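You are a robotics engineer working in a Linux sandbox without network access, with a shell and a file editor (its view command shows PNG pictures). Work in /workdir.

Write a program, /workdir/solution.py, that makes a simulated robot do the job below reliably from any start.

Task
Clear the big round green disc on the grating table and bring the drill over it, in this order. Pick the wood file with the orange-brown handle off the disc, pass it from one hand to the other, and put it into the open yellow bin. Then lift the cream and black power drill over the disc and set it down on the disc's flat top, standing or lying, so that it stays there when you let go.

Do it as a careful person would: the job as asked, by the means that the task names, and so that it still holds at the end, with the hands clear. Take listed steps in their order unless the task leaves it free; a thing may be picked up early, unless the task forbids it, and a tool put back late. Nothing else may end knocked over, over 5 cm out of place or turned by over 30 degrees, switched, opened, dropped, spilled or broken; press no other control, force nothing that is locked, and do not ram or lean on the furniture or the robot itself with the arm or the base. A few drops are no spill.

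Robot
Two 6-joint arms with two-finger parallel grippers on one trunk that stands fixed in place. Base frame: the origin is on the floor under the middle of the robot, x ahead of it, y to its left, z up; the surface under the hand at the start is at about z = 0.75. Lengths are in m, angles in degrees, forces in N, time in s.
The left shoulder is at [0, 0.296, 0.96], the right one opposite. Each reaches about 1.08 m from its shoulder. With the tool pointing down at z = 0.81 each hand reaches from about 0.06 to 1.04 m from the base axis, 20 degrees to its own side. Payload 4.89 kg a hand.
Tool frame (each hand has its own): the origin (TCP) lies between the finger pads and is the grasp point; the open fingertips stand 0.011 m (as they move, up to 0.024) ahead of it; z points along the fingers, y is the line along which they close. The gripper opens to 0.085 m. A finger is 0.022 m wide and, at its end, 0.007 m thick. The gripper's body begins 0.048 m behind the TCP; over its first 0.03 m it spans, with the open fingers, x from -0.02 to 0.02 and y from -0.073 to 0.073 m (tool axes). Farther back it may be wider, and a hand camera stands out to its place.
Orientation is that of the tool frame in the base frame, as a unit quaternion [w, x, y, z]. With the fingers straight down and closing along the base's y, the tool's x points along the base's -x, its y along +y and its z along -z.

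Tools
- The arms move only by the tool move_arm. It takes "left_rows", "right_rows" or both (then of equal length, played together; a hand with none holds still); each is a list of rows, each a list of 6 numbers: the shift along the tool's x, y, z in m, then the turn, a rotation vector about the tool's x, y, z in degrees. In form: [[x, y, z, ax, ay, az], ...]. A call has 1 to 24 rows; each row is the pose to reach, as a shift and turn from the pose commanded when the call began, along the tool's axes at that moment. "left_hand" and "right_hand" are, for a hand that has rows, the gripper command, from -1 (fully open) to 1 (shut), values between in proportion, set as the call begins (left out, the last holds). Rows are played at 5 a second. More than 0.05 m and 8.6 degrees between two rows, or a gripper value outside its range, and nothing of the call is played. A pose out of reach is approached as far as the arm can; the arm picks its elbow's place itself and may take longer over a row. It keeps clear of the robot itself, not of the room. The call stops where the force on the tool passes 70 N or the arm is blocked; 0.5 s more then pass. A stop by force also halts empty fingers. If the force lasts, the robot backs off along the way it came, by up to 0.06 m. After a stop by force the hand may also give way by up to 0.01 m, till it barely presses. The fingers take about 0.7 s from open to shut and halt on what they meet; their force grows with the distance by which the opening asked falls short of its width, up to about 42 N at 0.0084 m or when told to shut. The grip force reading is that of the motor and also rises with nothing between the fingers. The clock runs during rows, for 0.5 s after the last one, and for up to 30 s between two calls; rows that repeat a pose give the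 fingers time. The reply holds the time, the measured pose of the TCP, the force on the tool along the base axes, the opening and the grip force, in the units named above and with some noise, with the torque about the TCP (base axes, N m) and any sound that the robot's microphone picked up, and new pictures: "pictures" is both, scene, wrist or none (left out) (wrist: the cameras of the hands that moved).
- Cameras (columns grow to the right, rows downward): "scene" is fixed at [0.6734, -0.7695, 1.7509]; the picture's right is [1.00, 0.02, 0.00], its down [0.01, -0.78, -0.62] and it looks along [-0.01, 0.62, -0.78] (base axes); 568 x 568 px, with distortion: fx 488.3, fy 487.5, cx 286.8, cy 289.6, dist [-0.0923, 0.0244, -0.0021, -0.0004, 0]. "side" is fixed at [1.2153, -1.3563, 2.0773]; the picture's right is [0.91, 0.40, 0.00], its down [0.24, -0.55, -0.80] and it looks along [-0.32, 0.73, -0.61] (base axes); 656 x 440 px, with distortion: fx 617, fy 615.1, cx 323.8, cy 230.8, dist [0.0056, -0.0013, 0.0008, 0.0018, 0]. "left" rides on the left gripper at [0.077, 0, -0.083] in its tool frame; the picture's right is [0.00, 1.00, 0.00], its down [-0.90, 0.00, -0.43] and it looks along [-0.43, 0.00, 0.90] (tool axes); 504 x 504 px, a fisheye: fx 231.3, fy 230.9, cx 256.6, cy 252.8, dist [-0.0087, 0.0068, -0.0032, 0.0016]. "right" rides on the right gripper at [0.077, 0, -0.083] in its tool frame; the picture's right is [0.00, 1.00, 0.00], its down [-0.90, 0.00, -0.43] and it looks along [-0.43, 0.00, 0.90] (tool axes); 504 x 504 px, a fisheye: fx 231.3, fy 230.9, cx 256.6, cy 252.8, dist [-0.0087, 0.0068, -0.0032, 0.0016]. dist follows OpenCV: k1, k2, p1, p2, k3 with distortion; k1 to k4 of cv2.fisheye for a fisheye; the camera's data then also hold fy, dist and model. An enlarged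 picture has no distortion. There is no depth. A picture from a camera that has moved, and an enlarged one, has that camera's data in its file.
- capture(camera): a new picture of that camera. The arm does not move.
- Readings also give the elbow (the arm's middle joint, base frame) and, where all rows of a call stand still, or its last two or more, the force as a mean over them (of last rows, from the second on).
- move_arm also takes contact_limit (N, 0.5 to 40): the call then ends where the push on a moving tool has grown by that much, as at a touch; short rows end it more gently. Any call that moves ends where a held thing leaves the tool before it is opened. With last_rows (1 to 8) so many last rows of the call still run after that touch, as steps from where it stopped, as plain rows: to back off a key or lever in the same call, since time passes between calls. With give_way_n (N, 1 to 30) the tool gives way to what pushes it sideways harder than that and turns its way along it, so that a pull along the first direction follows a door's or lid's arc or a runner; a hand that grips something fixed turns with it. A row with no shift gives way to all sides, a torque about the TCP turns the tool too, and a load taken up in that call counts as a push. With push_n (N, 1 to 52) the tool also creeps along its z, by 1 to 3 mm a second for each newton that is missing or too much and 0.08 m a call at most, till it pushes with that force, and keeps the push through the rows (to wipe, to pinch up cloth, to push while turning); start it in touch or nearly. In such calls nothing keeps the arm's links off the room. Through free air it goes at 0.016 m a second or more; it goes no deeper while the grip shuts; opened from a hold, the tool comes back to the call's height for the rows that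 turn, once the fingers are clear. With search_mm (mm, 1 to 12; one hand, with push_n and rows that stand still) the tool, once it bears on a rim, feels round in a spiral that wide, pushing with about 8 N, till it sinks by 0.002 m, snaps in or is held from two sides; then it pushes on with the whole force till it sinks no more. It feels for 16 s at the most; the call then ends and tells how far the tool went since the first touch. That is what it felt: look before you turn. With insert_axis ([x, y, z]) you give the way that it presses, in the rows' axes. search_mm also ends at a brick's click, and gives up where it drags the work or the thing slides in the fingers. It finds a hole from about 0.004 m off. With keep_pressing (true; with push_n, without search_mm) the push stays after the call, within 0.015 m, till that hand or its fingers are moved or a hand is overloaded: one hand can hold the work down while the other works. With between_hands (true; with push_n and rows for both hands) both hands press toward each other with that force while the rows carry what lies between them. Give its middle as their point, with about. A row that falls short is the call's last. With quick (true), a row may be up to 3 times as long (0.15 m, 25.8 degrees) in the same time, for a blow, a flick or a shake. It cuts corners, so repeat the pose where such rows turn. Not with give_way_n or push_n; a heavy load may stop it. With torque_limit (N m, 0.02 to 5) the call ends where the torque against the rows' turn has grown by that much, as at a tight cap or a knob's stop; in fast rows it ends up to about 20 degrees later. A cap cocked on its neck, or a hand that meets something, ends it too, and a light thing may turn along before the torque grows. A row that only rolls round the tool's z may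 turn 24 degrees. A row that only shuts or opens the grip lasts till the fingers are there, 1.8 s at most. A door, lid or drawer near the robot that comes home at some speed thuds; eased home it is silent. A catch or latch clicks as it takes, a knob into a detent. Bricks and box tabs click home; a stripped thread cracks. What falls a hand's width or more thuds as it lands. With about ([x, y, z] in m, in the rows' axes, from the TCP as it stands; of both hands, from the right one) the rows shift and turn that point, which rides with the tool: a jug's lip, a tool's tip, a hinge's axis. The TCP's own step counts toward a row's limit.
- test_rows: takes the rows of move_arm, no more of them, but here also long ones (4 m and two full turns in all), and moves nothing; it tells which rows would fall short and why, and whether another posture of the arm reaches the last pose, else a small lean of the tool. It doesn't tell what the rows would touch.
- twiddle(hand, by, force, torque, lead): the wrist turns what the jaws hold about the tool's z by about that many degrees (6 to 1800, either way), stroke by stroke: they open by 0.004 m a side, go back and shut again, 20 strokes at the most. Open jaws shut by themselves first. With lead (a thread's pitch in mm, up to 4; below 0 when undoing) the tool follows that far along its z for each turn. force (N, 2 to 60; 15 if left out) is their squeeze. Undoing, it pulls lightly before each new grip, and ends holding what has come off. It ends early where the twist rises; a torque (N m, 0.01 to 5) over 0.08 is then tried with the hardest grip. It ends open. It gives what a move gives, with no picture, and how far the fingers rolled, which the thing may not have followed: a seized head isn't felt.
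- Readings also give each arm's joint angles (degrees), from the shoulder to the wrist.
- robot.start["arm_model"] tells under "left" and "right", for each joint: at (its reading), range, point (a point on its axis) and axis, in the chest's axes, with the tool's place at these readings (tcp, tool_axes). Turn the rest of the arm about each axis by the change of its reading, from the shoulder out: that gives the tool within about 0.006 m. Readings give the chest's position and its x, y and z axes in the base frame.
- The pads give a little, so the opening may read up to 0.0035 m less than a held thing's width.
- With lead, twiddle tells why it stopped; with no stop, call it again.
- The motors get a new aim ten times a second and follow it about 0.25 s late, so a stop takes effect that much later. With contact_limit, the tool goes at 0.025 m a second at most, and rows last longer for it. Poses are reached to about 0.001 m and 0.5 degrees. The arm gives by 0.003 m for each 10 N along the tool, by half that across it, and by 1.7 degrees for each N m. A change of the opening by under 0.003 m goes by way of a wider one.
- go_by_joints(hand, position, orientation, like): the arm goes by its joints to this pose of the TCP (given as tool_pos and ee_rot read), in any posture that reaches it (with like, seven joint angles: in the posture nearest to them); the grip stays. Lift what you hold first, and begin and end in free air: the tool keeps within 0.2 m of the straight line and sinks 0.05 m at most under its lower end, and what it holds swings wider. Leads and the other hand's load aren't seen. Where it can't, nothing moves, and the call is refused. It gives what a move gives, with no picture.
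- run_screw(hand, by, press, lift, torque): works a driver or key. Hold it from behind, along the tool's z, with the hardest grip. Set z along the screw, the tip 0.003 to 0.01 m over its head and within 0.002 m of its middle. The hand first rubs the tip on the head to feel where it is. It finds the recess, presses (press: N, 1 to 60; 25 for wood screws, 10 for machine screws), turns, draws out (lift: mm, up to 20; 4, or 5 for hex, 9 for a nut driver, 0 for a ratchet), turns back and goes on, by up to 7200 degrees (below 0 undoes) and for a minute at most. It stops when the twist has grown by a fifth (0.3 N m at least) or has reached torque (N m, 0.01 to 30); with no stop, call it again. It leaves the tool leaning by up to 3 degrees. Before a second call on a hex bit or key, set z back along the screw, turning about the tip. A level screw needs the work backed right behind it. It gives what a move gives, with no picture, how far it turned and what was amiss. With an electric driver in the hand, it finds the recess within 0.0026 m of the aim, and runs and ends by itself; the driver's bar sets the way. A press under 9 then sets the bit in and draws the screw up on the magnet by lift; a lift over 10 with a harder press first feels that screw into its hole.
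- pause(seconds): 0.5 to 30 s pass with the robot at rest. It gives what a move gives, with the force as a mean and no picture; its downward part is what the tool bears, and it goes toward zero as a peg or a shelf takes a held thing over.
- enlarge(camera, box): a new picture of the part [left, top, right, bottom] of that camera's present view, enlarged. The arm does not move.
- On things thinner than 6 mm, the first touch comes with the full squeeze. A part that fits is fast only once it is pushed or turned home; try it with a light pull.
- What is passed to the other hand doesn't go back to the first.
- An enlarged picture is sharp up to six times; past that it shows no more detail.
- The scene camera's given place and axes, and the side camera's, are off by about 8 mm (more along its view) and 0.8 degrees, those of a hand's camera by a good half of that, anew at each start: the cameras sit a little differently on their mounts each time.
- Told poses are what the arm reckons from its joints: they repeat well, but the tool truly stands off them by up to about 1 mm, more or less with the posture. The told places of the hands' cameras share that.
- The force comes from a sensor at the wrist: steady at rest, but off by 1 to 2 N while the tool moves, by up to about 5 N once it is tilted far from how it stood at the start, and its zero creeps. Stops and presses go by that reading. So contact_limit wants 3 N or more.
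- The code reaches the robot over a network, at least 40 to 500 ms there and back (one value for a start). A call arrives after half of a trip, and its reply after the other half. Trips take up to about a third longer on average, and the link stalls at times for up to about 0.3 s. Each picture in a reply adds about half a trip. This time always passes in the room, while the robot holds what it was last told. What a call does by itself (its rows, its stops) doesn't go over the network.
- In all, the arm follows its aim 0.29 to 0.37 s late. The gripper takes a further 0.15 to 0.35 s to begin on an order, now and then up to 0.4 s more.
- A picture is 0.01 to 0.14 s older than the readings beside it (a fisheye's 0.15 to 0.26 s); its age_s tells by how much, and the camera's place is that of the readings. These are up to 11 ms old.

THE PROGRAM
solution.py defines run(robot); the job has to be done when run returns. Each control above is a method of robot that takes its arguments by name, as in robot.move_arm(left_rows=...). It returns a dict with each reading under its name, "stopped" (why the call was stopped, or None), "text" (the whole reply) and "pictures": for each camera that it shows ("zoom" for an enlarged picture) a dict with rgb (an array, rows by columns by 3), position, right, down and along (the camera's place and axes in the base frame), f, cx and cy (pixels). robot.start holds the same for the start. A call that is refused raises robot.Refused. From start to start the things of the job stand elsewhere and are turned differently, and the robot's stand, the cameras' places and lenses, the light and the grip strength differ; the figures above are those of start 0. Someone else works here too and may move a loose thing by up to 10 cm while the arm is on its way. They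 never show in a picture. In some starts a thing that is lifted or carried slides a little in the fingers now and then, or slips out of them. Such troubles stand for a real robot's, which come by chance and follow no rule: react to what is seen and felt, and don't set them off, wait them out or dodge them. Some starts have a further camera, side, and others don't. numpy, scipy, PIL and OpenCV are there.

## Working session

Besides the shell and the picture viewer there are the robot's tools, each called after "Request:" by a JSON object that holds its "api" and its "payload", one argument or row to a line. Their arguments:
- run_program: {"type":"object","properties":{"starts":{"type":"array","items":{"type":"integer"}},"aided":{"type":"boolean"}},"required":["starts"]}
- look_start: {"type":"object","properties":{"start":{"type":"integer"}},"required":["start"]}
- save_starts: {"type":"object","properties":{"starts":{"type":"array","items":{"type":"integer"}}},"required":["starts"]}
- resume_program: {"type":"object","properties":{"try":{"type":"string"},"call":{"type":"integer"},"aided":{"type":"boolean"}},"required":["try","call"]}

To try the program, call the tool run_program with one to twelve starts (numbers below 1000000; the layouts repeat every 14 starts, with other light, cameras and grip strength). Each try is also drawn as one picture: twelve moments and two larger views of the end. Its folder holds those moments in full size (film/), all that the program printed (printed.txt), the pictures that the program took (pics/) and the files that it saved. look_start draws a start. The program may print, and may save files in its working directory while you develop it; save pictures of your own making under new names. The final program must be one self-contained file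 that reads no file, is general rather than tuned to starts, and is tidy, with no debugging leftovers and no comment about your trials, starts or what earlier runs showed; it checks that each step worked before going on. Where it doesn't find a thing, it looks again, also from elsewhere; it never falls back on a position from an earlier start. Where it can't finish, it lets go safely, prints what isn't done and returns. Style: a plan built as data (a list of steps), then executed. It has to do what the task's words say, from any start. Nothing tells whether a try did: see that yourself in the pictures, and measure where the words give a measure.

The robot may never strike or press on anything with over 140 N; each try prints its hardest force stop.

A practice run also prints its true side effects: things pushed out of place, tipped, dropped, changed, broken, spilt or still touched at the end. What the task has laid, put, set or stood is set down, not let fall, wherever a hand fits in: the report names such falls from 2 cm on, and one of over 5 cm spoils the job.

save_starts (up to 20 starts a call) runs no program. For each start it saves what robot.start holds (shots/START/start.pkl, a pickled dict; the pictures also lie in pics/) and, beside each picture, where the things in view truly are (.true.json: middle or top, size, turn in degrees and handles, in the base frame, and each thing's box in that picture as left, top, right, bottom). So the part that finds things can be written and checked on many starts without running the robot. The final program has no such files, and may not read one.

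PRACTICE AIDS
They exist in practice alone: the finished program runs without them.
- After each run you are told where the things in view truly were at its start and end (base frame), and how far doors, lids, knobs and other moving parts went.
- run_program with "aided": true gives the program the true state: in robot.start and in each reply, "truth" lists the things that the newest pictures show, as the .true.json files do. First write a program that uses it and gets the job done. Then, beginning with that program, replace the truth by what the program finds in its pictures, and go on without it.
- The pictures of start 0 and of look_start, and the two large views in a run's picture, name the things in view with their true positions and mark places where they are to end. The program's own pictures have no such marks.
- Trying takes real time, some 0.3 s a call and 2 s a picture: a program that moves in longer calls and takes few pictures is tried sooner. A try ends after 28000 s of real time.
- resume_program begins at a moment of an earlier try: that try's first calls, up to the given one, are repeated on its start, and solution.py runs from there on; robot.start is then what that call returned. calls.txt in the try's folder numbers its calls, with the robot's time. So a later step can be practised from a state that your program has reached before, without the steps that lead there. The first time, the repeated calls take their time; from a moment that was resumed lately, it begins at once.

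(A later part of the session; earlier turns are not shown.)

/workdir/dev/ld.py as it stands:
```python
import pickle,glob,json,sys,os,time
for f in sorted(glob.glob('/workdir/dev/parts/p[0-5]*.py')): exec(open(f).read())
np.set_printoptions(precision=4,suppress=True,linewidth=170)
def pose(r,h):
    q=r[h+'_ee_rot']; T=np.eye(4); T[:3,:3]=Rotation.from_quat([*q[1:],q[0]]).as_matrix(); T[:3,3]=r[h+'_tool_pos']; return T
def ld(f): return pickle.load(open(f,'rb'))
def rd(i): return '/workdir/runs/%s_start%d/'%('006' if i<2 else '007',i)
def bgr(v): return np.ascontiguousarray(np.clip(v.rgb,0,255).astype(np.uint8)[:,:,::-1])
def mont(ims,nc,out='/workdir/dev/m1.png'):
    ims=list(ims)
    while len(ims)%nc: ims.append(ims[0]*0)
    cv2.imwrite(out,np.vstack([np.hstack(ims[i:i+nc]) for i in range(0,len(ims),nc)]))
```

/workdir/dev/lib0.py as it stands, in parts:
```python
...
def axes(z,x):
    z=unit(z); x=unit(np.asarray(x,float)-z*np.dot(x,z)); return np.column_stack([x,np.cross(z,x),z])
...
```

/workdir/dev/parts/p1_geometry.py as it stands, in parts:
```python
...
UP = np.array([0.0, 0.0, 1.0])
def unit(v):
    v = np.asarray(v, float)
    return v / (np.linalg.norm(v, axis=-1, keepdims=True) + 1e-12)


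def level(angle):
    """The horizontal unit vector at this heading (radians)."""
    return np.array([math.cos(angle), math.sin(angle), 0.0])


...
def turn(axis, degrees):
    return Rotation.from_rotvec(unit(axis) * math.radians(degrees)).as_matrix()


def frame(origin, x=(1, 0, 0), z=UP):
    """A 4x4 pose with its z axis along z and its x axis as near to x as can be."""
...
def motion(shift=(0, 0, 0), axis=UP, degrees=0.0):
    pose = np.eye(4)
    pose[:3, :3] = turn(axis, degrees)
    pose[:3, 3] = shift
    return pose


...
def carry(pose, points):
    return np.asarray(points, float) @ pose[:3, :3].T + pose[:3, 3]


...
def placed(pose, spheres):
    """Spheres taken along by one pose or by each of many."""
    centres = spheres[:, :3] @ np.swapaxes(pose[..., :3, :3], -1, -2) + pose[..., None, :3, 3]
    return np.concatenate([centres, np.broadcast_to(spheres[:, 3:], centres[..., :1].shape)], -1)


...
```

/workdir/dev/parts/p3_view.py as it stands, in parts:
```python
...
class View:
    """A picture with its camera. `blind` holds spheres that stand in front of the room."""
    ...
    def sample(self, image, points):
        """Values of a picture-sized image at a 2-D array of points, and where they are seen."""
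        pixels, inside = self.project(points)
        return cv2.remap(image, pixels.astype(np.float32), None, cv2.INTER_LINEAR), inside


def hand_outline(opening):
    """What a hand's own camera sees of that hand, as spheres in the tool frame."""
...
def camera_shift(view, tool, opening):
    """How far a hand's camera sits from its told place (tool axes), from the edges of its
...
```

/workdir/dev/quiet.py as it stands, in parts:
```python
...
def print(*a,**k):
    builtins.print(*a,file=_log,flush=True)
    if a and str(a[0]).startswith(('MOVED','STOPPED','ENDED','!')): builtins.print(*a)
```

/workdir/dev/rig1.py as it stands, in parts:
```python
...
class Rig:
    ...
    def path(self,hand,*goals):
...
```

```bash
cd /workdir; cat > dev/parts/p5_find.py <<'EOF'


# ---------------------------------------------------------------- finding things in pictures

def ramp(values, low, high):
    return np.clip((values - low) / (high - low), 0, 1)


def colour_maps(rgb):
    """For each colour of the things, how well each pixel matches it (0 to 1)."""
    red, green, blue = cv2.split(rgb)
    light = red + green + blue
    total = light + 60
    bright = light / (np.percentile(light[::4, ::4], 85) + 1)
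    yellowness = (np.minimum(red, green) - blue - 0.5 * np.maximum(red - green, 0)) / total
    maps = np.zeros((PLAIN + 1, *light.shape), np.float32)
    maps[WARM] = ramp((red - green) / total, 0.01, 0.08) * ramp(yellowness, 0.11, 0.06)
    maps[YELLOW] = ramp(yellowness, 0.04, 0.12)
    maps[CREAM] = (ramp((green - red) / total, 0.085, 0.055) * ramp(bright, 0.40, 0.60)
                   * ramp((red - blue) / total, 0.08, 0.04))
    maps[BLACK] = ramp(bright, 0.58, 0.36) * ramp((red - blue) / total, 0.09, 0.04)
    return maps


class Window:
    """A small undistorted picture of a thing's surroundings, to compare drawn poses with."""

    WEIGHT = np.array([0, 1.0, 1.0, 0.6, 0.4, 0], np.float32)[:, None, None]
    EVEN = np.array([0, 0.5, 0.5, 0.5, 0.6, 0], np.float32)[:, None, None]

    def __init__(self, view, thing, pose, margin, size):
        self.thing, self.eye, self.size = thing, view.position, size
        corners = carry(pose, thing.corners) - self.eye
        rays = unit(corners)
        far = rays[(rays @ rays.mean(0)).argmin()]
        along = unit(far + rays[(rays @ far).argmin()])
        self.axes = frame((0, 0, 0), x=far + 0.2 * np.cross(along, far), z=along)[:3, :3]
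        self.axes = self.axes @ turn(UP, 25)
        spread = np.arccos(np.clip(rays @ along, -1, 1)) + margin / np.linalg.norm(corners, axis=1)
        self.focal = size / 2 / math.tan(min(spread.max(), 1.1))
        grid = (np.arange(size) - size / 2) / self.focal
        points = self.eye + np.dstack([*np.meshgrid(grid, grid), np.ones((size, size))]) @ self.axes.T
        self.rgb, inside = view.sample(view.rgb, points)
        hidden = view.hidden(points[1::4, 1::4]).astype(np.uint8)
        self.seen = inside & (cv2.resize(hidden, (size, size), interpolation=cv2.INTER_NEAREST) == 0)
        self.maps = colour_maps(self.rgb)
        self.evidence = ((self.maps - self.EVEN) * self.WEIGHT * self.seen).ravel()
        self.pixel_area = (np.linalg.norm(view.focal) / self.focal) ** 2 / 2

    def draw(self, pose):
        """The thing's colours as they would appear at this pose."""
        local = (carry(pose, self.thing.corners) - self.eye) @ self.axes
        pixels = local[:, :2] / np.maximum(local[:, 2:], 0.02) * self.focal + self.size / 2
        pixels = np.round(np.clip(pixels, -2000, 2000) * 16).astype(np.int32)
        depths = np.linalg.norm(carry(pose, self.thing.middles) - self.eye, axis=1)
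        drawing = np.zeros((self.size, self.size), np.uint8)
        for piece in np.argsort(-depths):
            outline = cv2.convexHull(pixels[self.thing.slices[piece]])
            cv2.fillConvexPoly(drawing, outline, self.thing.colours[piece], shift=4)
        return drawing

    def score(self, pose):
        drawing = self.draw(pose).ravel()
        drawn = np.flatnonzero(drawing > 0)
        return self.pixel_area * float(self.evidence[drawing[drawn] * np.intp(drawing.size) + drawn].sum())

    def tally(self, pose):
        """Pixels of the thing's main colour: expected and in sight, found there, found beside it."""
        drawing, colour = self.draw(pose), self.thing.colours[0]
        expected = (drawing == colour) & self.seen
        reach = 2 * int(0.12 * math.sqrt(expected.sum()) + 2) + 1
        near = cv2.dilate(expected.astype(np.uint8), np.ones((reach, reach))) > 0
        beside = near & (drawing == 0) & self.seen
        match = self.maps[colour]
        return self.pixel_area * np.array([expected.sum(), match[expected].sum(), match[beside].sum()])


# Ways in which a thing may be off its expected pose: shifts along, and turns about, x, y and z.
ON_LEVEL, IN_JAWS, ANY_WAY = (0, 1, 5), (0, 2, 4), (0, 1, 2, 3, 4, 5)


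def refine(thing, views, pose, freedom=ON_LEVEL, pivot=None, rounds=((0.03, 160), (0.008, 380))):
    """The pose near this one that best explains the views, and its agreement with them (0 to 1).
    `freedom` is taken in the frame `pivot`; each round gives a reach (m) and a window size."""
    pivot = motion(carry(pose, thing.centre)) if pivot is None else pivot
    inverse, count = np.linalg.inv(pivot), len(freedom)
    for reach, size in rounds:
        windows = [Window(view, thing, pose, reach + 0.01, size) for view in views]

        def moved(steps, start=inverse @ pose, reach=reach):
            twist = np.zeros(6)
            twist[list(freedom)] = steps * reach
            return pivot @ motion(twist[:3], twist[3:], 500 * np.linalg.norm(twist[3:])) @ start

        def cost(steps, windows=windows, moved=moved):
            candidate = moved(steps)
            return -sum(window.score(candidate) for window in windows)

        steps = np.zeros(count)
        for stride in (0.5, -0.2):
            simplex = steps + np.vstack([np.zeros(count), np.eye(count) * stride])
            steps = minimize(cost, steps, method="Nelder-Mead", options={
                "initial_simplex": simplex, "xatol": 0.02, "fatol": 1e9, "maxfev": 50 * count}).x
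        pose = moved(steps)
    expected, found, beside = sum(window.tally(pose) for window in windows)
    return pose, found / (expected + beside + 10)


def blobs(view, colour, least=12):
    """Pixel centres of the picture's patches of one colour, the largest first."""
    mask = (colour_maps(view.rgb)[colour] > 0.6).astype(np.uint8)
    _, _, stats, centres = cv2.connectedComponentsWithStats(mask)
    order = 1 + np.argsort(-stats[1:, cv2.CC_STAT_AREA])
    return [centres[i] for i in order if stats[i, cv2.CC_STAT_AREA] >= least]
EOF
cat > dev/v.py <<'EOF'
exec(open('/workdir/dev/ld.py').read())
def truth_pose(T,n):
    t=T[n]
    if n=='wood file':
        u=level(math.radians(t['yaw'])); return frame(np.array([*t['centre'][:2],0.997+0.0168])-u*0.1225,x=u)@motion(axis=(0,1,0),degrees=3.4)
    return motion([*t['centre'][:2],0.75],UP,t['yaw'])
SH=pickle.load(open('/workdir/dev/sh.pkl','rb'))
def rshift(i): return SH[i][1] if i in (8,11) else SH[i][0]
def view(i,tag,h,sh=None,extra=None):
    d=ld(rd(i)+tag+'.pkl'); L=d['last']; tool=pose(L,h)
    if sh is None: sh=rshift(i) if h=='right' else np.zeros(3)
    blind=placed(tool,hand_outline(L[h+'_grip_width']))
    if extra is not None: blind=np.vstack([blind,extra])
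    return View(d['c'],tool[:3,:3]@sh,blind),{t['name']:t for t in d['truth']},L
def show(v,thing,P,margin=0.02,size=400):
    w=Window(v,thing,P,margin,size); im=np.clip(w.rgb,0,255).astype(np.uint8)[:,:,::-1].copy(); d=w.draw(P)
    im[~w.seen]=im[~w.seen]//2+np.array([40,0,40],np.uint8)
    e=cv2.morphologyEx(d,cv2.MORPH_GRADIENT,np.ones((2,2)))>0; im[e]=(0,255,0); return im
def showmap(v,thing,P,margin=0.02,size=400):
    w=Window(v,thing,P,margin,size); m=w.maps
    im=np.full((size,size,3),110.0)
    for c,col in ((BLACK,(0,0,0)),(CREAM,(255,255,255)),(YELLOW,(0,255,255)),(WARM,(0,0,255))): im+=(np.array(col)-im)*m[c][...,None]
    return im.astype(np.uint8)
def err(P,Q,thing):
    d=Q[:3,:3].T@(carry(P,thing.centre)-carry(Q,thing.centre)); r=Rotation.from_matrix(Q[:3,:3].T@P[:3,:3]).as_rotvec(degrees=True)
    return np.r_[d*1000,r].round(1)
EOF
cat > dev/t6.py <<'EOF'
exec(open('/workdir/dev/v.py').read())
ims=[]
for tag,n,th in (('survey_r','wood file',FILE),('file_pre','wood file',FILE),('drill_far','power drill',DRILL),('drill_pre','power drill',DRILL)):
  for i in range(14):
    if not os.path.exists(rd(i)+tag+'.pkl'): continue
    v,T,L=view(i,tag,'right'); Q=truth_pose(T,n); t=time.time()
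    P,q=refine(th,[v],motion((0.008,-0.006,0))@Q@motion(degrees=4)); print(tag,i,err(P,Q,th),round(q,2),round(time.time()-t,2))
    if i in (0,9,13) and tag in('file_pre','drill_pre'): ims+=[show(v,th,P),showmap(v,th,P)]
mont(ims,4)
EOF
python3 dev/t6.py
```

```text
survey_r 0 [-3.1 -0.2 -0.2  0.3 -0.  -0.2] 0.8 0.05
survey_r 1 [-2.1 -2.7 -0.1  0.2 -0.   0.7] 0.81 0.04
survey_r 2 [-3.6  0.7 -0.2  0.2 -0.   0. ] 0.91 0.04
survey_r 3 [ 3.3 -2.1  0.2  0.3 -0.  -0.7] 0.87 0.04
survey_r 4 [-3.4  2.8 -0.2  0.2 -0.   0.5] 0.88 0.05
survey_r 5 [-3.7 -1.5 -0.2  0.2 -0.   0.2] 0.84 0.04
survey_r 6 [ 1.2  3.5  0.1  0.2 -0.   0.5] 0.89 0.04
survey_r 7 [-0.8 -2.8 -0.   0.2 -0.  -0.1] 0.81 0.04
survey_r 8 [ 0.   4.1  0.   0.2 -0.   1. ] 0.78 0.04
survey_r 9 [-1.2  0.2 -0.1  0.3 -0.  -0.3] 0.83 0.04
survey_r 10 [ 2.7  4.5  0.2  0.2 -0.   0.8] 0.9 0.04
survey_r 11 [-4.3 -0.  -0.2  0.1 -0.   2. ] 0.72 0.04
survey_r 12 [-2.3  1.8 -0.1  0.2 -0.   0.4] 0.82 0.04
survey_r 13 [-1.2 -1.9 -0.1  0.2 -0.   0.9] 0.81 0.04
file_pre 0 [-1.5 -0.8 -0.1  0.2 -0.   0.1] 0.87 0.04
file_pre 1 [-1.6 -0.1 -0.1  0.2 -0.   0.5] 0.89 0.04
file_pre 2 [ 0.1  0.6  0.   0.2 -0.   0. ] 0.9 0.05
file_pre 3 [-1.3 -0.4 -0.1  0.3 -0.  -0.5] 0.88 0.04
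file_pre 4 [-1.6  1.  -0.1  0.2 -0.   0.5] 0.91 0.05
file_pre 5 [-1.8  0.8 -0.1  0.2 -0.   0.2] 0.91 0.05
file_pre 6 [-0.4  0.1 -0.   0.2 -0.   0.2] 0.9 0.05
file_pre 7 [-1.3 -1.2 -0.1  0.2 -0.   0.4] 0.87 0.05
file_pre 8 [-2.   1.  -0.1  0.2 -0.   0.4] 0.85 0.04
file_pre 9 [ 0.6 -0.   0.1  0.3 -0.  -0.4] 0.83 0.05
file_pre 10 [ 0.4  1.3  0.   0.2 -0.   0.5] 0.91 0.04
file_pre 11 [-0.7  0.5 -0.   0.2 -0.   1.1] 0.86 0.04
file_pre 12 [-0.7  0.2 -0.   0.2 -0.   0.7] 0.87 0.04
file_pre 13 [-1.4 -0.9 -0.1  0.2 -0.   0.7] 0.89 0.04
drill_far 0 [-2.3 -0.5  0.   0.   0.   0.5] 0.84 0.05
drill_far 1 [0.2 0.  0.  0.  0.  0.4] 0.9 0.05
drill_far 2 [-2.8 -2.1  0.   0.   0.   2.2] 0.82 0.05
drill_far 4 [ 0.8 -0.9  0.   0.   0.   0.2] 0.86 0.06
drill_far 5 [ 1.  -0.2  0.   0.   0.   0.9] 0.91 0.05
drill_far 6 [ 0.4 -1.3  0.   0.   0.  -0.7] 0.84 0.05
drill_far 7 [-1.  -0.6  0.   0.   0.   0.5] 0.91 0.06
drill_far 8 [-0.7 -0.6  0.   0.   0.   1.6] 0.81 0.05
drill_far 9 [-1.1 -2.7  0.   0.   0.   0.4] 0.76 0.05
drill_far 10 [-3.  -6.   0.   0.   0.   0.7] 0.78 0.05
drill_far 11 [-3.  -2.4  0.   0.   0.   1.1] 0.91 0.06
drill_far 13 [ 2.6 -2.7  0.   0.   0.  -1. ] 0.89 0.05
drill_pre 0 [-0.4  0.7  0.   0.   0.   0.3] 0.86 0.05
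drill_pre 1 [ 0.2  0.2  0.   0.   0.  -0.4] 0.9 0.05
drill_pre 2 [-2.2 -0.6  0.   0.   0.   0.9] 0.83 0.05
drill_pre 4 [1.3 0.6 0.  0.  0.  0.1] 0.88 0.05
drill_pre 5 [-0.  -0.3  0.   0.   0.  -0. ] 0.87 0.05
drill_pre 6 [ 1.  -0.9  0.   0.   0.   0. ] 0.83 0.05
drill_pre 7 [-0.2 -0.1  0.   0.   0.  -0.5] 0.89 0.05
drill_pre 8 [-0.9  0.7  0.   0.   0.   0.5] 0.83 0.05
drill_pre 9 [ 0.6 -2.9  0.   0.   0.  -0.7] 0.78 0.05
drill_pre 10 [-2.6 -2.1  0.   0.   0.   0.6] 0.79 0.05
drill_pre 11 [-1.  -1.6  0.   0.   0.  -0.5] 0.89 0.05
drill_pre 13 [ 3.8 -1.6  0.   0.   0.   0.5] 0.84 0.05
```

View /workdir/dev/m1.png

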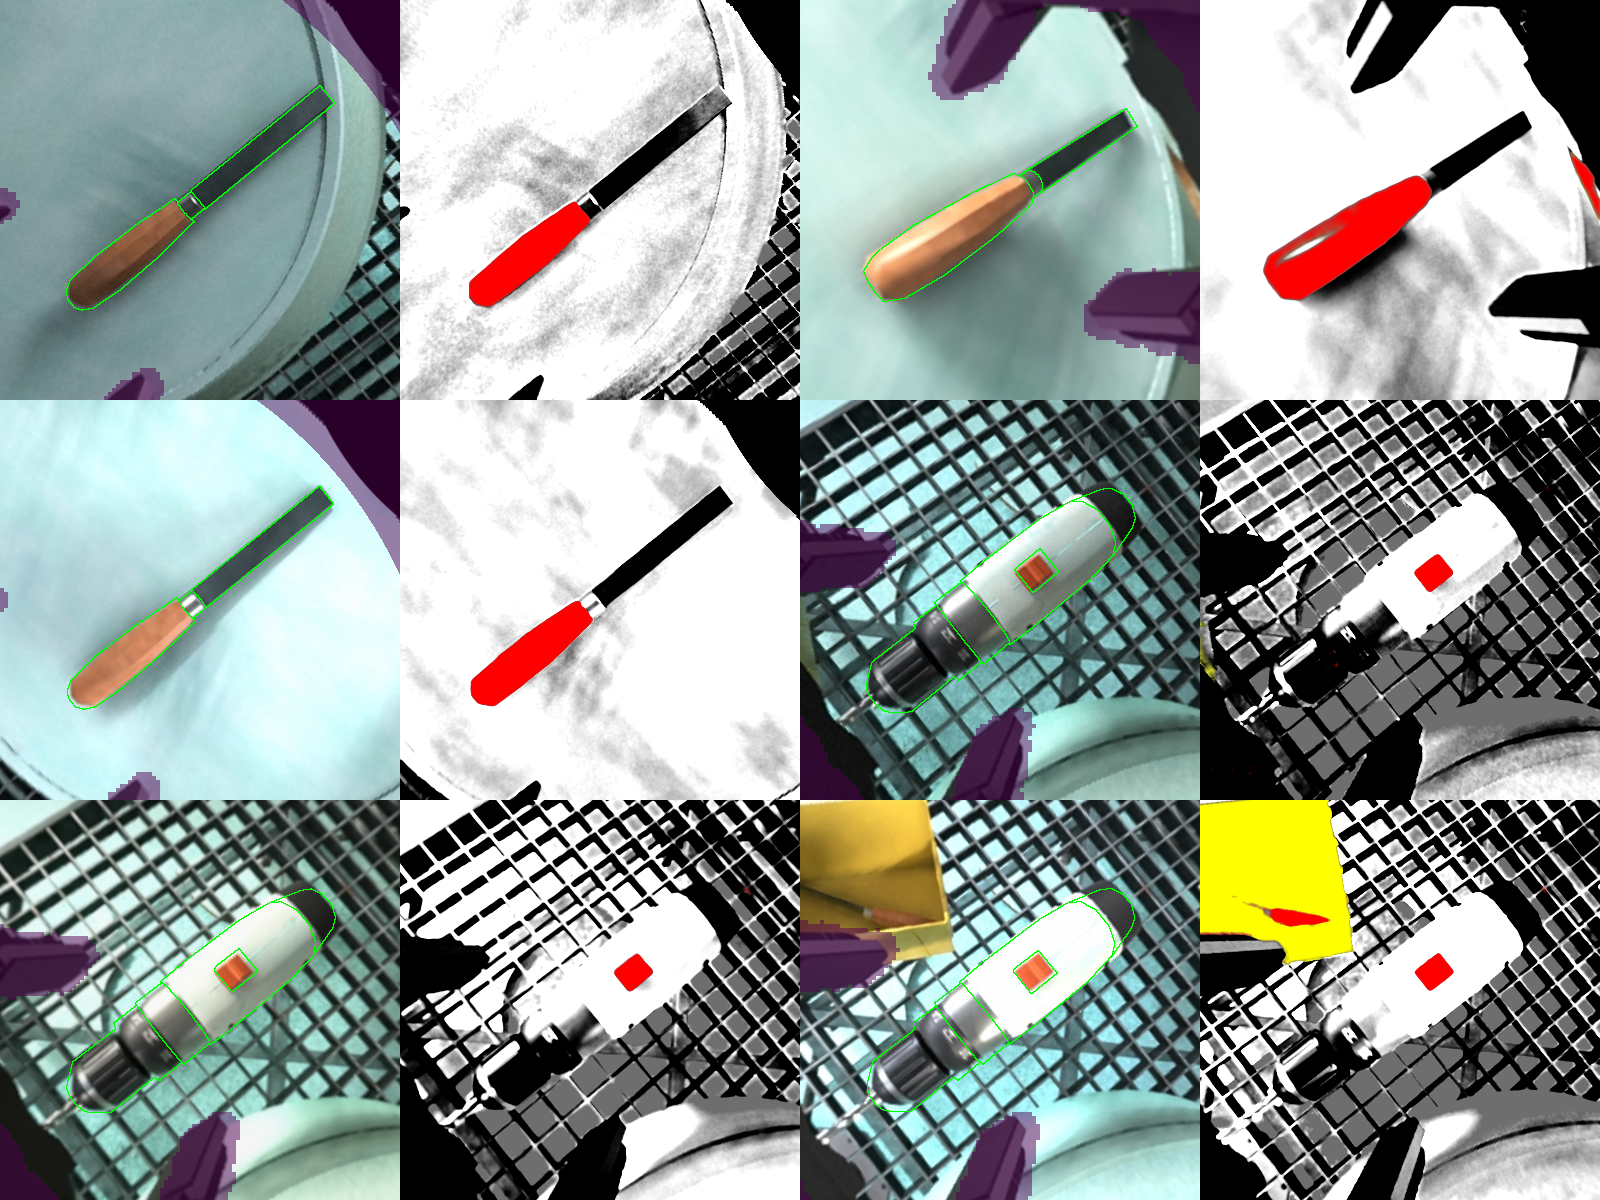

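```bash
cd /workdir; cat > dev/t7.py <<'EOF'
exec(open('/workdir/dev/v.py').read())
LS={}; ims=[]
for i in range(14):
    s=ld('/workdir/shots/%d/start.pkl'%i); cs=[s['pictures']['left']]
    for tag in ('survey_l','pass_l'):
        if os.path.exists(rd(i)+tag+'.pkl'): d=ld(rd(i)+tag+'.pkl'); cs.append(d['c'])
    c=dict(d['c']); c['rgb']=np.max([x['rgb'] for x in cs],0); v=View(c)
    LS[i]=camera_shift(v,pose(d['last'],'left'),0.085); print(i,None if LS[i] is None else (LS[i]*1000).round(1))
    ims.append(bgr(v)[250:400,90:420])
mont(ims,4); pickle.dump(LS,open('/workdir/dev/ls.pkl','wb'))
for i in range(14):
    if not os.path.exists(rd(i)+'drill_at.pkl'): continue
    v,T,L=view(i,'drill_at','right'); Q=truth_pose(T,'power drill')
    P,q=refine(DRILL,[v],motion((0.004,-0.003,0))@Q@motion(degrees=2)); print('drill_at',i,err(P,Q,DRILL),round(q,2))
EOF
python3 dev/t7.py
```

```text
0 [-7.4 -2.8  9.3]
1 [-5.7 -1.7  1.8]
2 [3.2 3.5 0.9]
3 [-1.2 -1.5 -2.3]
4 [-3.9 -2.9  6.5]
5 [-3.5 -6.8  7.1]
6 [-7.5 -2.9  4.7]
7 [ 1.5  0.3 -3. ]
8 [ 3. -1.  0.]
9 [ 1.  -4.4 -7.5]
10 [-2.8 -0.4  3.2]
11 [-4.   1.3  7. ]
12 [ 0.5  0.9 -9.4]
13 [1.3 1.1 5.7]
drill_at 0 [-1.8  1.5  0.   0.   0.   1.7] 0.76
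drill_at 1 [-0.6 -0.6  0.   0.   0.  -0.8] 0.83
drill_at 2 [-1.6  0.5  0.   0.   0.   1.7] 0.75
drill_at 4 [-0.9  0.6  0.   0.   0.   0.4] 0.83
drill_at 5 [-1.1 -0.3  0.   0.   0.  -0.5] 0.82
drill_at 6 [-0.6 -0.4  0.   0.   0.   1.9] 0.79
drill_at 7 [-1.4  0.4  0.   0.   0.   0.6] 0.82
drill_at 8 [-1.2  0.9  0.   0.   0.   0.9] 0.77
drill_at 9 [-0.2 -2.5  0.   0.   0.   0.8] 0.74
drill_at 10 [-2.2  0.1  0.   0.   0.   1.6] 0.7
drill_at 11 [-2.  -0.6  0.   0.   0.   3.1] 0.81
drill_at 13 [ 1.  -2.7  0.   0.   0.  -0.3] 0.84
```

View /workdir/dev/m1.png

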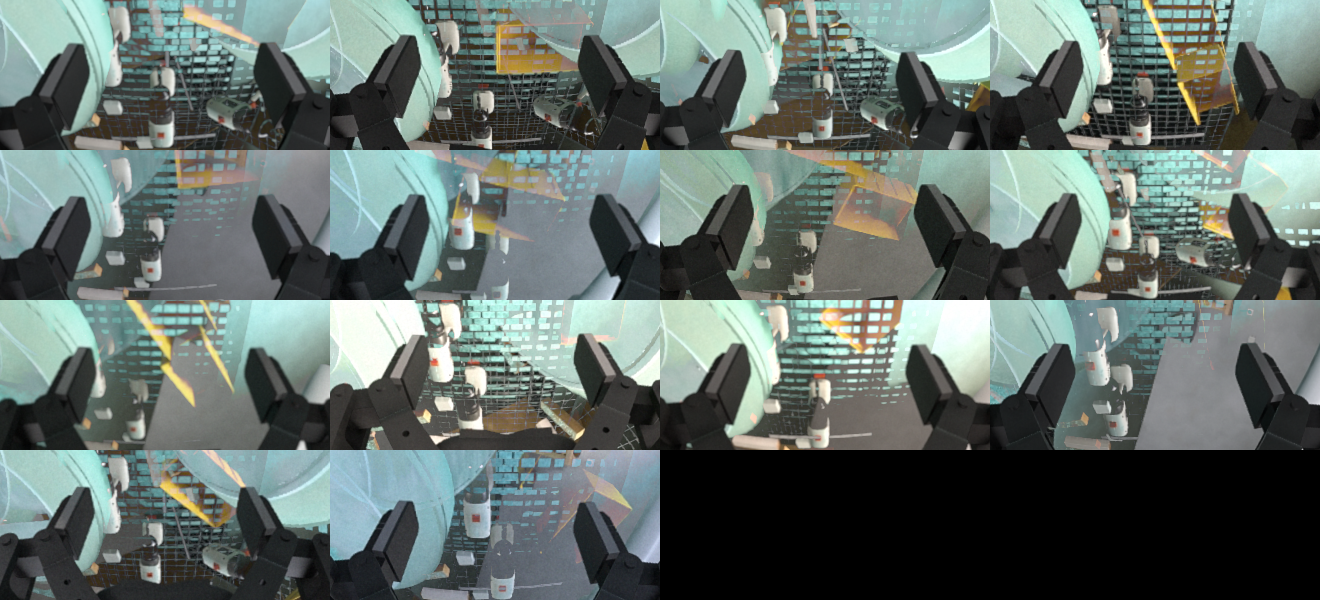

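```bash
cd /workdir; cat >> dev/v.py <<'EOF'
LS=pickle.load(open('/workdir/dev/ls.pkl','rb'))
def lview(i,tag,extra=None): return view(i,tag,'left',LS[i],extra)
def has(i,tag): return os.path.exists(rd(i)+tag+'.pkl')
EOF
cat > dev/t8.py <<'EOF'
exec(open('/workdir/dev/v.py').read())
for W,E in (([0,1,1,.6,.4,0],[0,.5,.5,.5,.6,0]),([0,1,1,1,.4,0],[0,.5,.5,.8,.6,0]),([0,2.5,1,.6,.6,0],[0,.5,.5,.75,.6,0]),([0,2.5,1,.6,.6,0],[0,.4,.5,.75,.7,0])):
  Window.WEIGHT=np.array(W,np.float32)[:,None,None]; Window.EVEN=np.array(E,np.float32)[:,None,None]; print(W,E)
  for tag,n,th,h in (('file_pre','wood file',FILE,'r'),('file_near','wood file',FILE,'r'),('survey_l','power drill',DRILL,'l'),('drill_far','power drill',DRILL,'r'),('drill_pre','power drill',DRILL,'r'),('drill_at','power drill',DRILL,'r'),('survey_l','parts bin',BIN,'l')):
    Es=[]
    for i in range(14):
        if not has(i,tag): continue
        v,T,L=view(i,tag,'right') if h=='r' else lview(i,tag); Q=truth_pose(T,n)
        P,q=refine(th,[v],motion((0.008,-0.006,0))@Q@motion(degrees=4)); Es.append([*err(P,Q,th)[[0,1,5]],q])
    Es=np.array(Es); print('  ',tag,n,'mean',Es.mean(0).round(2),'sd',Es.std(0).round(2),'max',np.abs(Es).max(0).round(1),'minq',Es[:,3].min().round(2))
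ims=[]
for i in (0,2,4,5,7,9):
    v,T,L=lview(i,'survey_l'); Q=truth_pose(T,'parts bin'); P,q=refine(BIN,[v],Q); ims+=[show(v,BIN,P),showmap(v,BIN,P)]
mont(ims,4)
EOF
python3 dev/t8.py
```

```text
[0, 1, 1, 0.6, 0.4, 0] [0, 0.5, 0.5, 0.5, 0.6, 0]
   file_pre wood file mean [-0.94  0.15  0.31  0.88] sd [0.81 0.74 0.41 0.02] max [2.  1.3 1.1 0.9] minq 0.83
   file_near wood file mean [-1.16 -0.09  0.28  0.87] sd [0.88 0.81 0.43 0.02] max [1.9 1.6 1.1 0.9] minq 0.83
   survey_l power drill mean [3.51 0.34 4.01 0.84] sd [2.17 1.76 2.52 0.03] max [8.8 3.4 9.4 0.9] minq 0.8
   drill_far power drill mean [-0.74 -1.67  0.57  0.85] sd [1.73 1.61 0.84 0.05] max [3.  6.  2.2 0.9] minq 0.76
   drill_pre power drill mean [-0.03 -0.66  0.07  0.85] sd [1.61 1.13 0.49 0.04] max [3.8 2.9 0.9 0.9] minq 0.78
   drill_at power drill mean [-1.1   0.09  1.04  0.79] sd [0.89 1.24 1.76 0.04] max [2.3 2.8 3.  0.8] minq 0.71
   survey_l parts bin mean [ 0.21 -1.69 -0.04  0.94] sd [2.03 4.63 0.88 0.02] max [ 5.2 12.3  1.9  1. ] minq 0.89
[0, 1, 1, 1, 0.4, 0] [0, 0.5, 0.5, 0.8, 0.6, 0]
   file_pre wood file mean [-0.94  0.15  0.31  0.88] sd [0.81 0.74 0.41 0.02] max [2.  1.3 1.1 0.9] minq 0.83
   file_near wood file mean [-1.16 -0.09  0.28  0.87] sd [0.88 0.81 0.43 0.02] max [1.9 1.6 1.1 0.9] minq 0.83
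   survey_l power drill mean [ 3.23 -0.19  1.86  0.85] sd [2.16 2.3  0.88 0.02] max [8.3 4.2 3.4 0.9] minq 0.8
   drill_far power drill mean [-0.5  -1.78  0.68  0.85] sd [1.85 1.71 0.83 0.05] max [3.2 6.4 1.9 0.9] minq 0.77
   drill_pre power drill mean [-0.09 -0.84  0.38  0.85] sd [1.78 1.22 0.45 0.04] max [3.7 2.8 1.1 0.9] minq 0.78
   drill_at power drill mean [-1.16 -0.28  0.82  0.79] sd [1.08 1.2  1.49 0.04] max [2.5 2.8 3.6 0.8] minq 0.71
   survey_l parts bin mean [ 0.21 -1.69 -0.04  0.94] sd [2.03 4.63 0.88 0.02] max [ 5.2 12.3  1.9  1. ] minq 0.89
[0, 2.5, 1, 0.6, 0.6, 0] [0, 0.5, 0.5, 0.75, 0.6, 0]
   file_pre wood file mean [-0.71  0.09  0.31  0.88] sd [0.81 0.74 0.46 0.02] max [1.9 1.5 1.3 0.9] minq 0.83
   file_near wood file mean [-0.74 -0.08  0.27  0.87] sd [1.05 0.78 0.5  0.02] max [2.1 1.6 1.2 0.9] minq 0.83
   survey_l power drill mean [ 3.99 -0.29  2.29  0.85] sd [2.16 2.27 1.05 0.03] max [9.  4.8 4.6 0.9] minq 0.8
   drill_far power drill mean [ 0.05 -1.42  0.39  0.85] sd [1.88 1.39 0.55 0.05] max [3.  5.1 1.1 0.9] minq 0.76
   drill_pre power drill mean [ 1.07 -0.8   0.23  0.85] sd [1.28 1.16 0.72 0.04] max [3.4 3.  1.8 0.9] minq 0.78
   drill_at power drill mean [0.5  0.17 1.42 0.78] sd [0.63 1.18 1.33 0.04] max [1.8 2.3 4.2 0.8] minq 0.7
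   survey_l parts bin mean [ 0.21 -1.69 -0.04  0.94] sd [2.03 4.63 0.88 0.02] max [ 5.2 12.3  1.9  1. ] minq 0.89
[0, 2.5, 1, 0.6, 0.6, 0] [0, 0.4, 0.5, 0.75, 0.7, 0]
   file_pre wood file mean [-0.87  0.19  0.26  0.88] sd [0.8  0.76 0.42 0.02] max [2.2 1.5 1.  0.9] minq 0.84
   file_near wood file mean [-0.87 -0.22  0.11  0.87] sd [0.87 0.79 0.6  0.02] max [2.6 2.  1.2 0.9] minq 0.83
   survey_l power drill mean [ 3.59 -0.19  2.05  0.85] sd [1.88 2.3  0.9  0.02] max [8.2 4.5 4.2 0.9] minq 0.8
   drill_far power drill mean [ 0.08 -1.33  0.53  0.85] sd [1.69 1.66 1.06 0.05] max [3.2 5.3 3.6 0.9] minq 0.76
   drill_pre power drill mean [ 0.98 -0.77 -0.03  0.85] sd [1.38 1.1  0.63 0.04] max [3.4 2.9 0.9 0.9] minq 0.78
   drill_at power drill mean [ 0.41 -0.25  0.99  0.78] sd [0.7  1.44 1.68 0.04] max [1.7 2.9 4.1 0.8] minq 0.7
   survey_l parts bin mean [ 0.21 -1.69 -0.04  0.94] sd [2.03 4.63 0.88 0.02] max [ 5.2 12.3  1.9  1. ] minq 0.89
```

View /workdir/dev/m1.png

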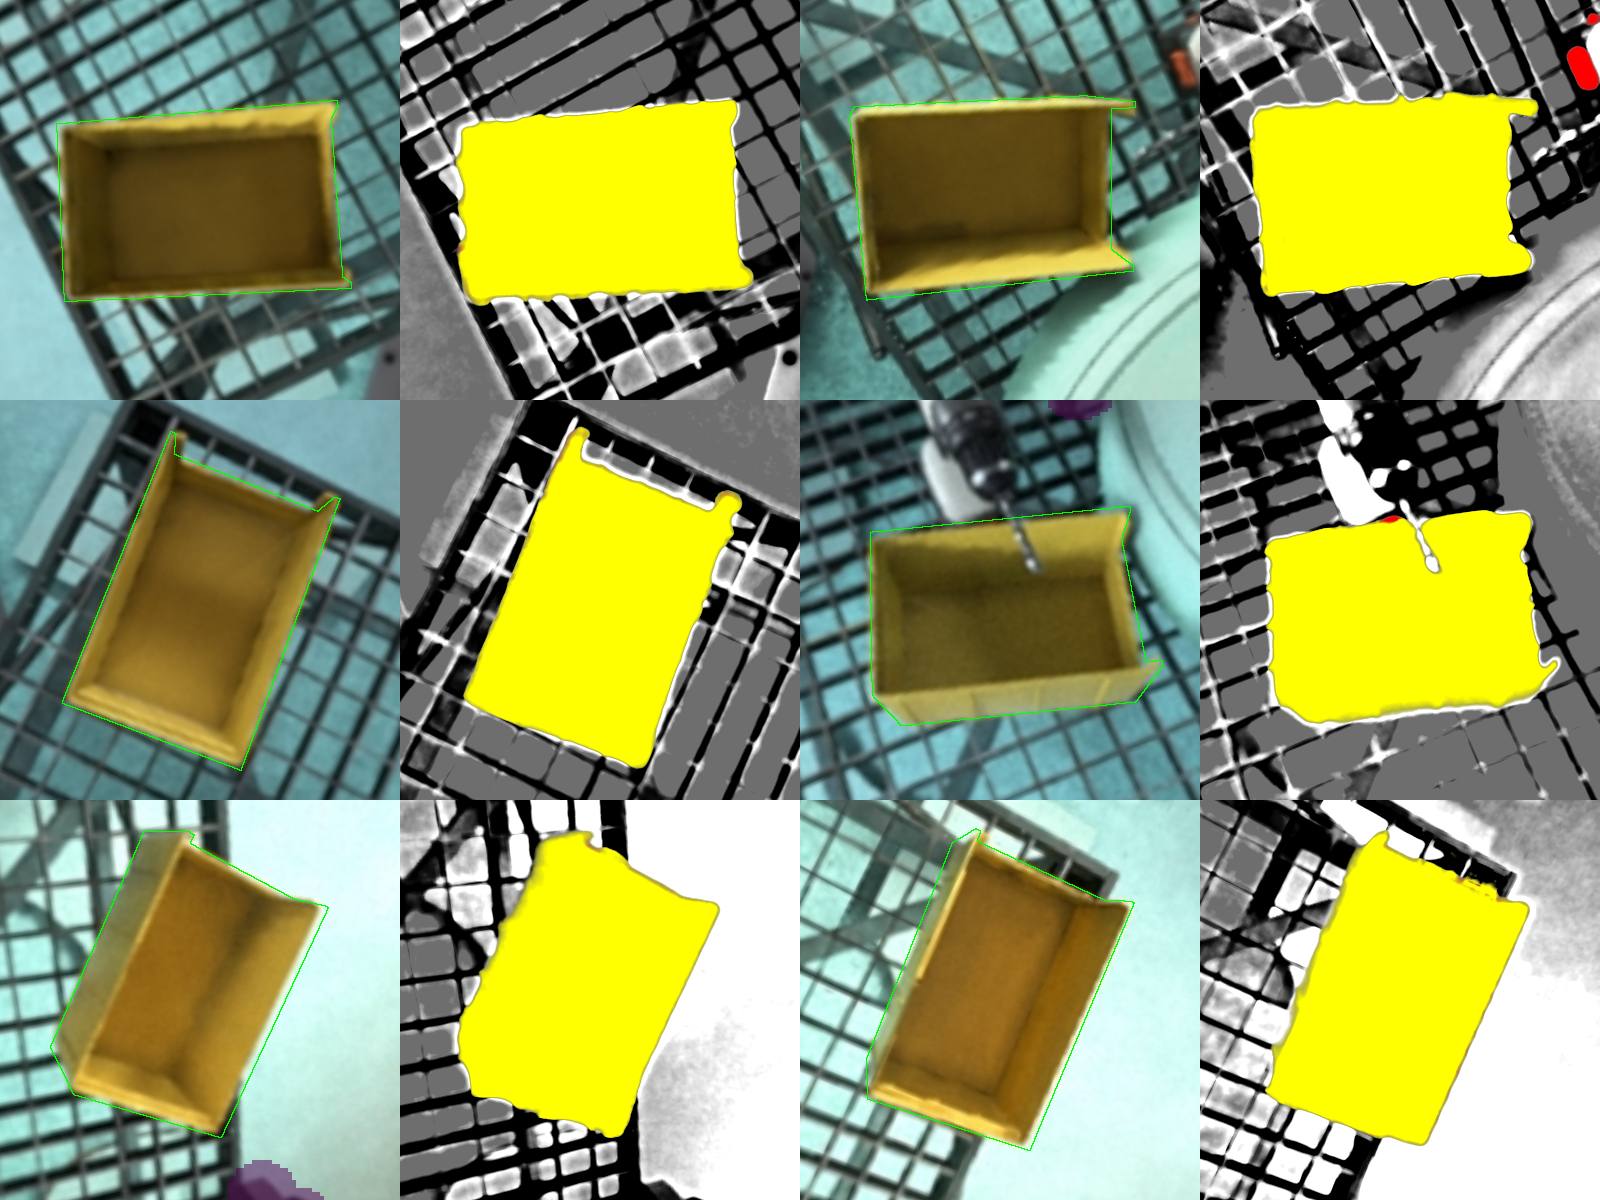

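```bash
cd /workdir; sed -i 's/WEIGHT = np.array(\[0, 1.0, 1.0, 0.6, 0.4, 0\]/WEIGHT = np.array([0, 2.0, 1.0, 0.6, 0.6, 0]/; s/EVEN = np.array(\[0, 0.5, 0.5, 0.5, 0.6, 0\]/EVEN = np.array([0, 0.45, 0.4, 0.75, 0.65, 0]/' dev/parts/p5_find.py; cat > dev/t9.py <<'EOF'
exec(open('/workdir/dev/v.py').read())
ims=[]
for i in range(14):
    if not has(i,'bin_high'): continue
    best=None
    v,T,L=lview(i,'held_l'); tool=pose(L,'left')
    tk=frame((0.136,0,0),x=(-1,0,0),z=(0,1,0))@motion(axis=(0,1,0),degrees=-5)@motion((0,0,-0.008)); hold=np.linalg.inv(tk)
    P,q=refine(FILE,[v],tool@hold,IN_JAWS,tool,rounds=((0.01,200),(0.004,380))); h2=np.linalg.inv(tool)@P
    print(i,'held',err(h2,hold,FILE)[[0,1,5]],round(q,2),'vs truth',(1000*(carry(h2,(0.1225,0,0))-carry(np.linalg.inv(tool),T['wood file']['centre']))).round(1),end=' ')
    if i in (0,4,9): ims+=[show(v,FILE,P,0.01),showmap(v,FILE,P,0.01)]
    for tag in ('bin_high','bin_hover'):
        if not has(i,tag): continue
        d=ld(rd(i)+tag+'.pkl'); tool=pose(d['last'],'left')
        v,T,L=lview(i,tag,placed(tool@h2,FILE.spheres+(0,0,0,0.003))); 
        if 'parts bin' not in T: continue
        Q=truth_pose(T,'parts bin'); P,q=refine(BIN,[v],motion((0.008,-0.006,0))@Q@motion(degrees=3)); print(tag,err(P,Q,BIN)[[0,1,5]],round(q,2),end=' ')
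        if i in (0,4,9): ims+=[show(v,BIN,P)]
    print()
mont(ims,4)
EOF
python3 dev/t9.py
```

```text
0 held [-0.3  9.5  8.5] 0.75 vs truth [ 0.3  1.7 10. ] bin_high [-2.1  0.9  0.9] 0.96 bin_hover [-2.5 -2.2  0.2] 0.96 
1 held [-8.  -5.5  4.9] 0.7 vs truth [ 7.9  1.6 -6.4] bin_high [ 2.2 -1.2  0.1] 0.97 bin_hover [ 1.7 -1.2  0.4] 0.97 
2 held [-3.2  0.8  1.4] 0.64 vs truth [2.6 1.2 1.2] bin_high [ 0.6 -0.4 -0.1] 0.94 bin_hover [ 0.6 -1.4 -0.6] 0.94 
4 held [-5.3 -3.2  4.4] 0.7 vs truth [ 5.6 -2.5 -3.7] bin_high [-2.2  0.2 -0.1] 0.94 bin_hover [-0.2 -2.   1. ] 0.95 
5 held [ 5.5 11.  -1.7] 0.78 vs truth [-4.7  0.1 10.8] bin_high [-0.3 -5.2 -0.5] 0.87 bin_hover [-1.4 -4.  -0.4] 0.84 
6 held [-5.1 -3.3  2.6] 0.78 vs truth [ 3.9 -1.3 -2.9] bin_high [ 1.8 -0.8 -0.6] 0.97 bin_hover [ 1.3 -1.4 -0.1] 0.97 
7 held [ 3.1  6.8 -0.3] 0.68 vs truth [-2.   1.2  7.6] bin_high [1.3 1.2 0.6] 0.96 bin_hover [0.9 1.5 0.1] 0.95 
8 held [-7.1 -4.4  3.3] 0.73 vs truth [ 7.  -2.  -5.5] bin_high [ 0.3  0.1 -1.2] 0.96 bin_hover [ 0.4 -0.6  0.1] 0.96 
9 held [-5.4 -1.7  2.7] 0.7 vs truth [ 6.2  0.6 -1.2] bin_high [ 1.4 -3.9  0.8] 0.95 bin_hover [ 0.9 -1.3  0.2] 0.9 
10 held [-9.2 -7.5  4.2] 0.76 vs truth [ 7.6 -1.6 -8.4] bin_high [-0.8  0.5 -0.6] 0.95 bin_hover [-1.6  0.9 -0.3] 0.96 
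11 held [-12.8 -11.3   5.7] 0.73 vs truth [ 10.9  -1.6 -11.9] bin_high [ 2.4  0.1 -0.9] 0.96 bin_hover [ 2.1 -2.1  0.5] 0.96 
12 held [ 1.6  5.4 -1.3] 0.64 vs truth [-1.1  2.5  6.2] bin_high [-1.2 -0.2 -0.2] 0.95 
13 held [-2.5 -2.7  1.8] 0.7 vs truth [ 2.4 -0.8 -3.5] bin_high [-1.8  0.1 -0.1] 0.97 bin_hover [-1.6  0.8 -1. ] 0.96 
```

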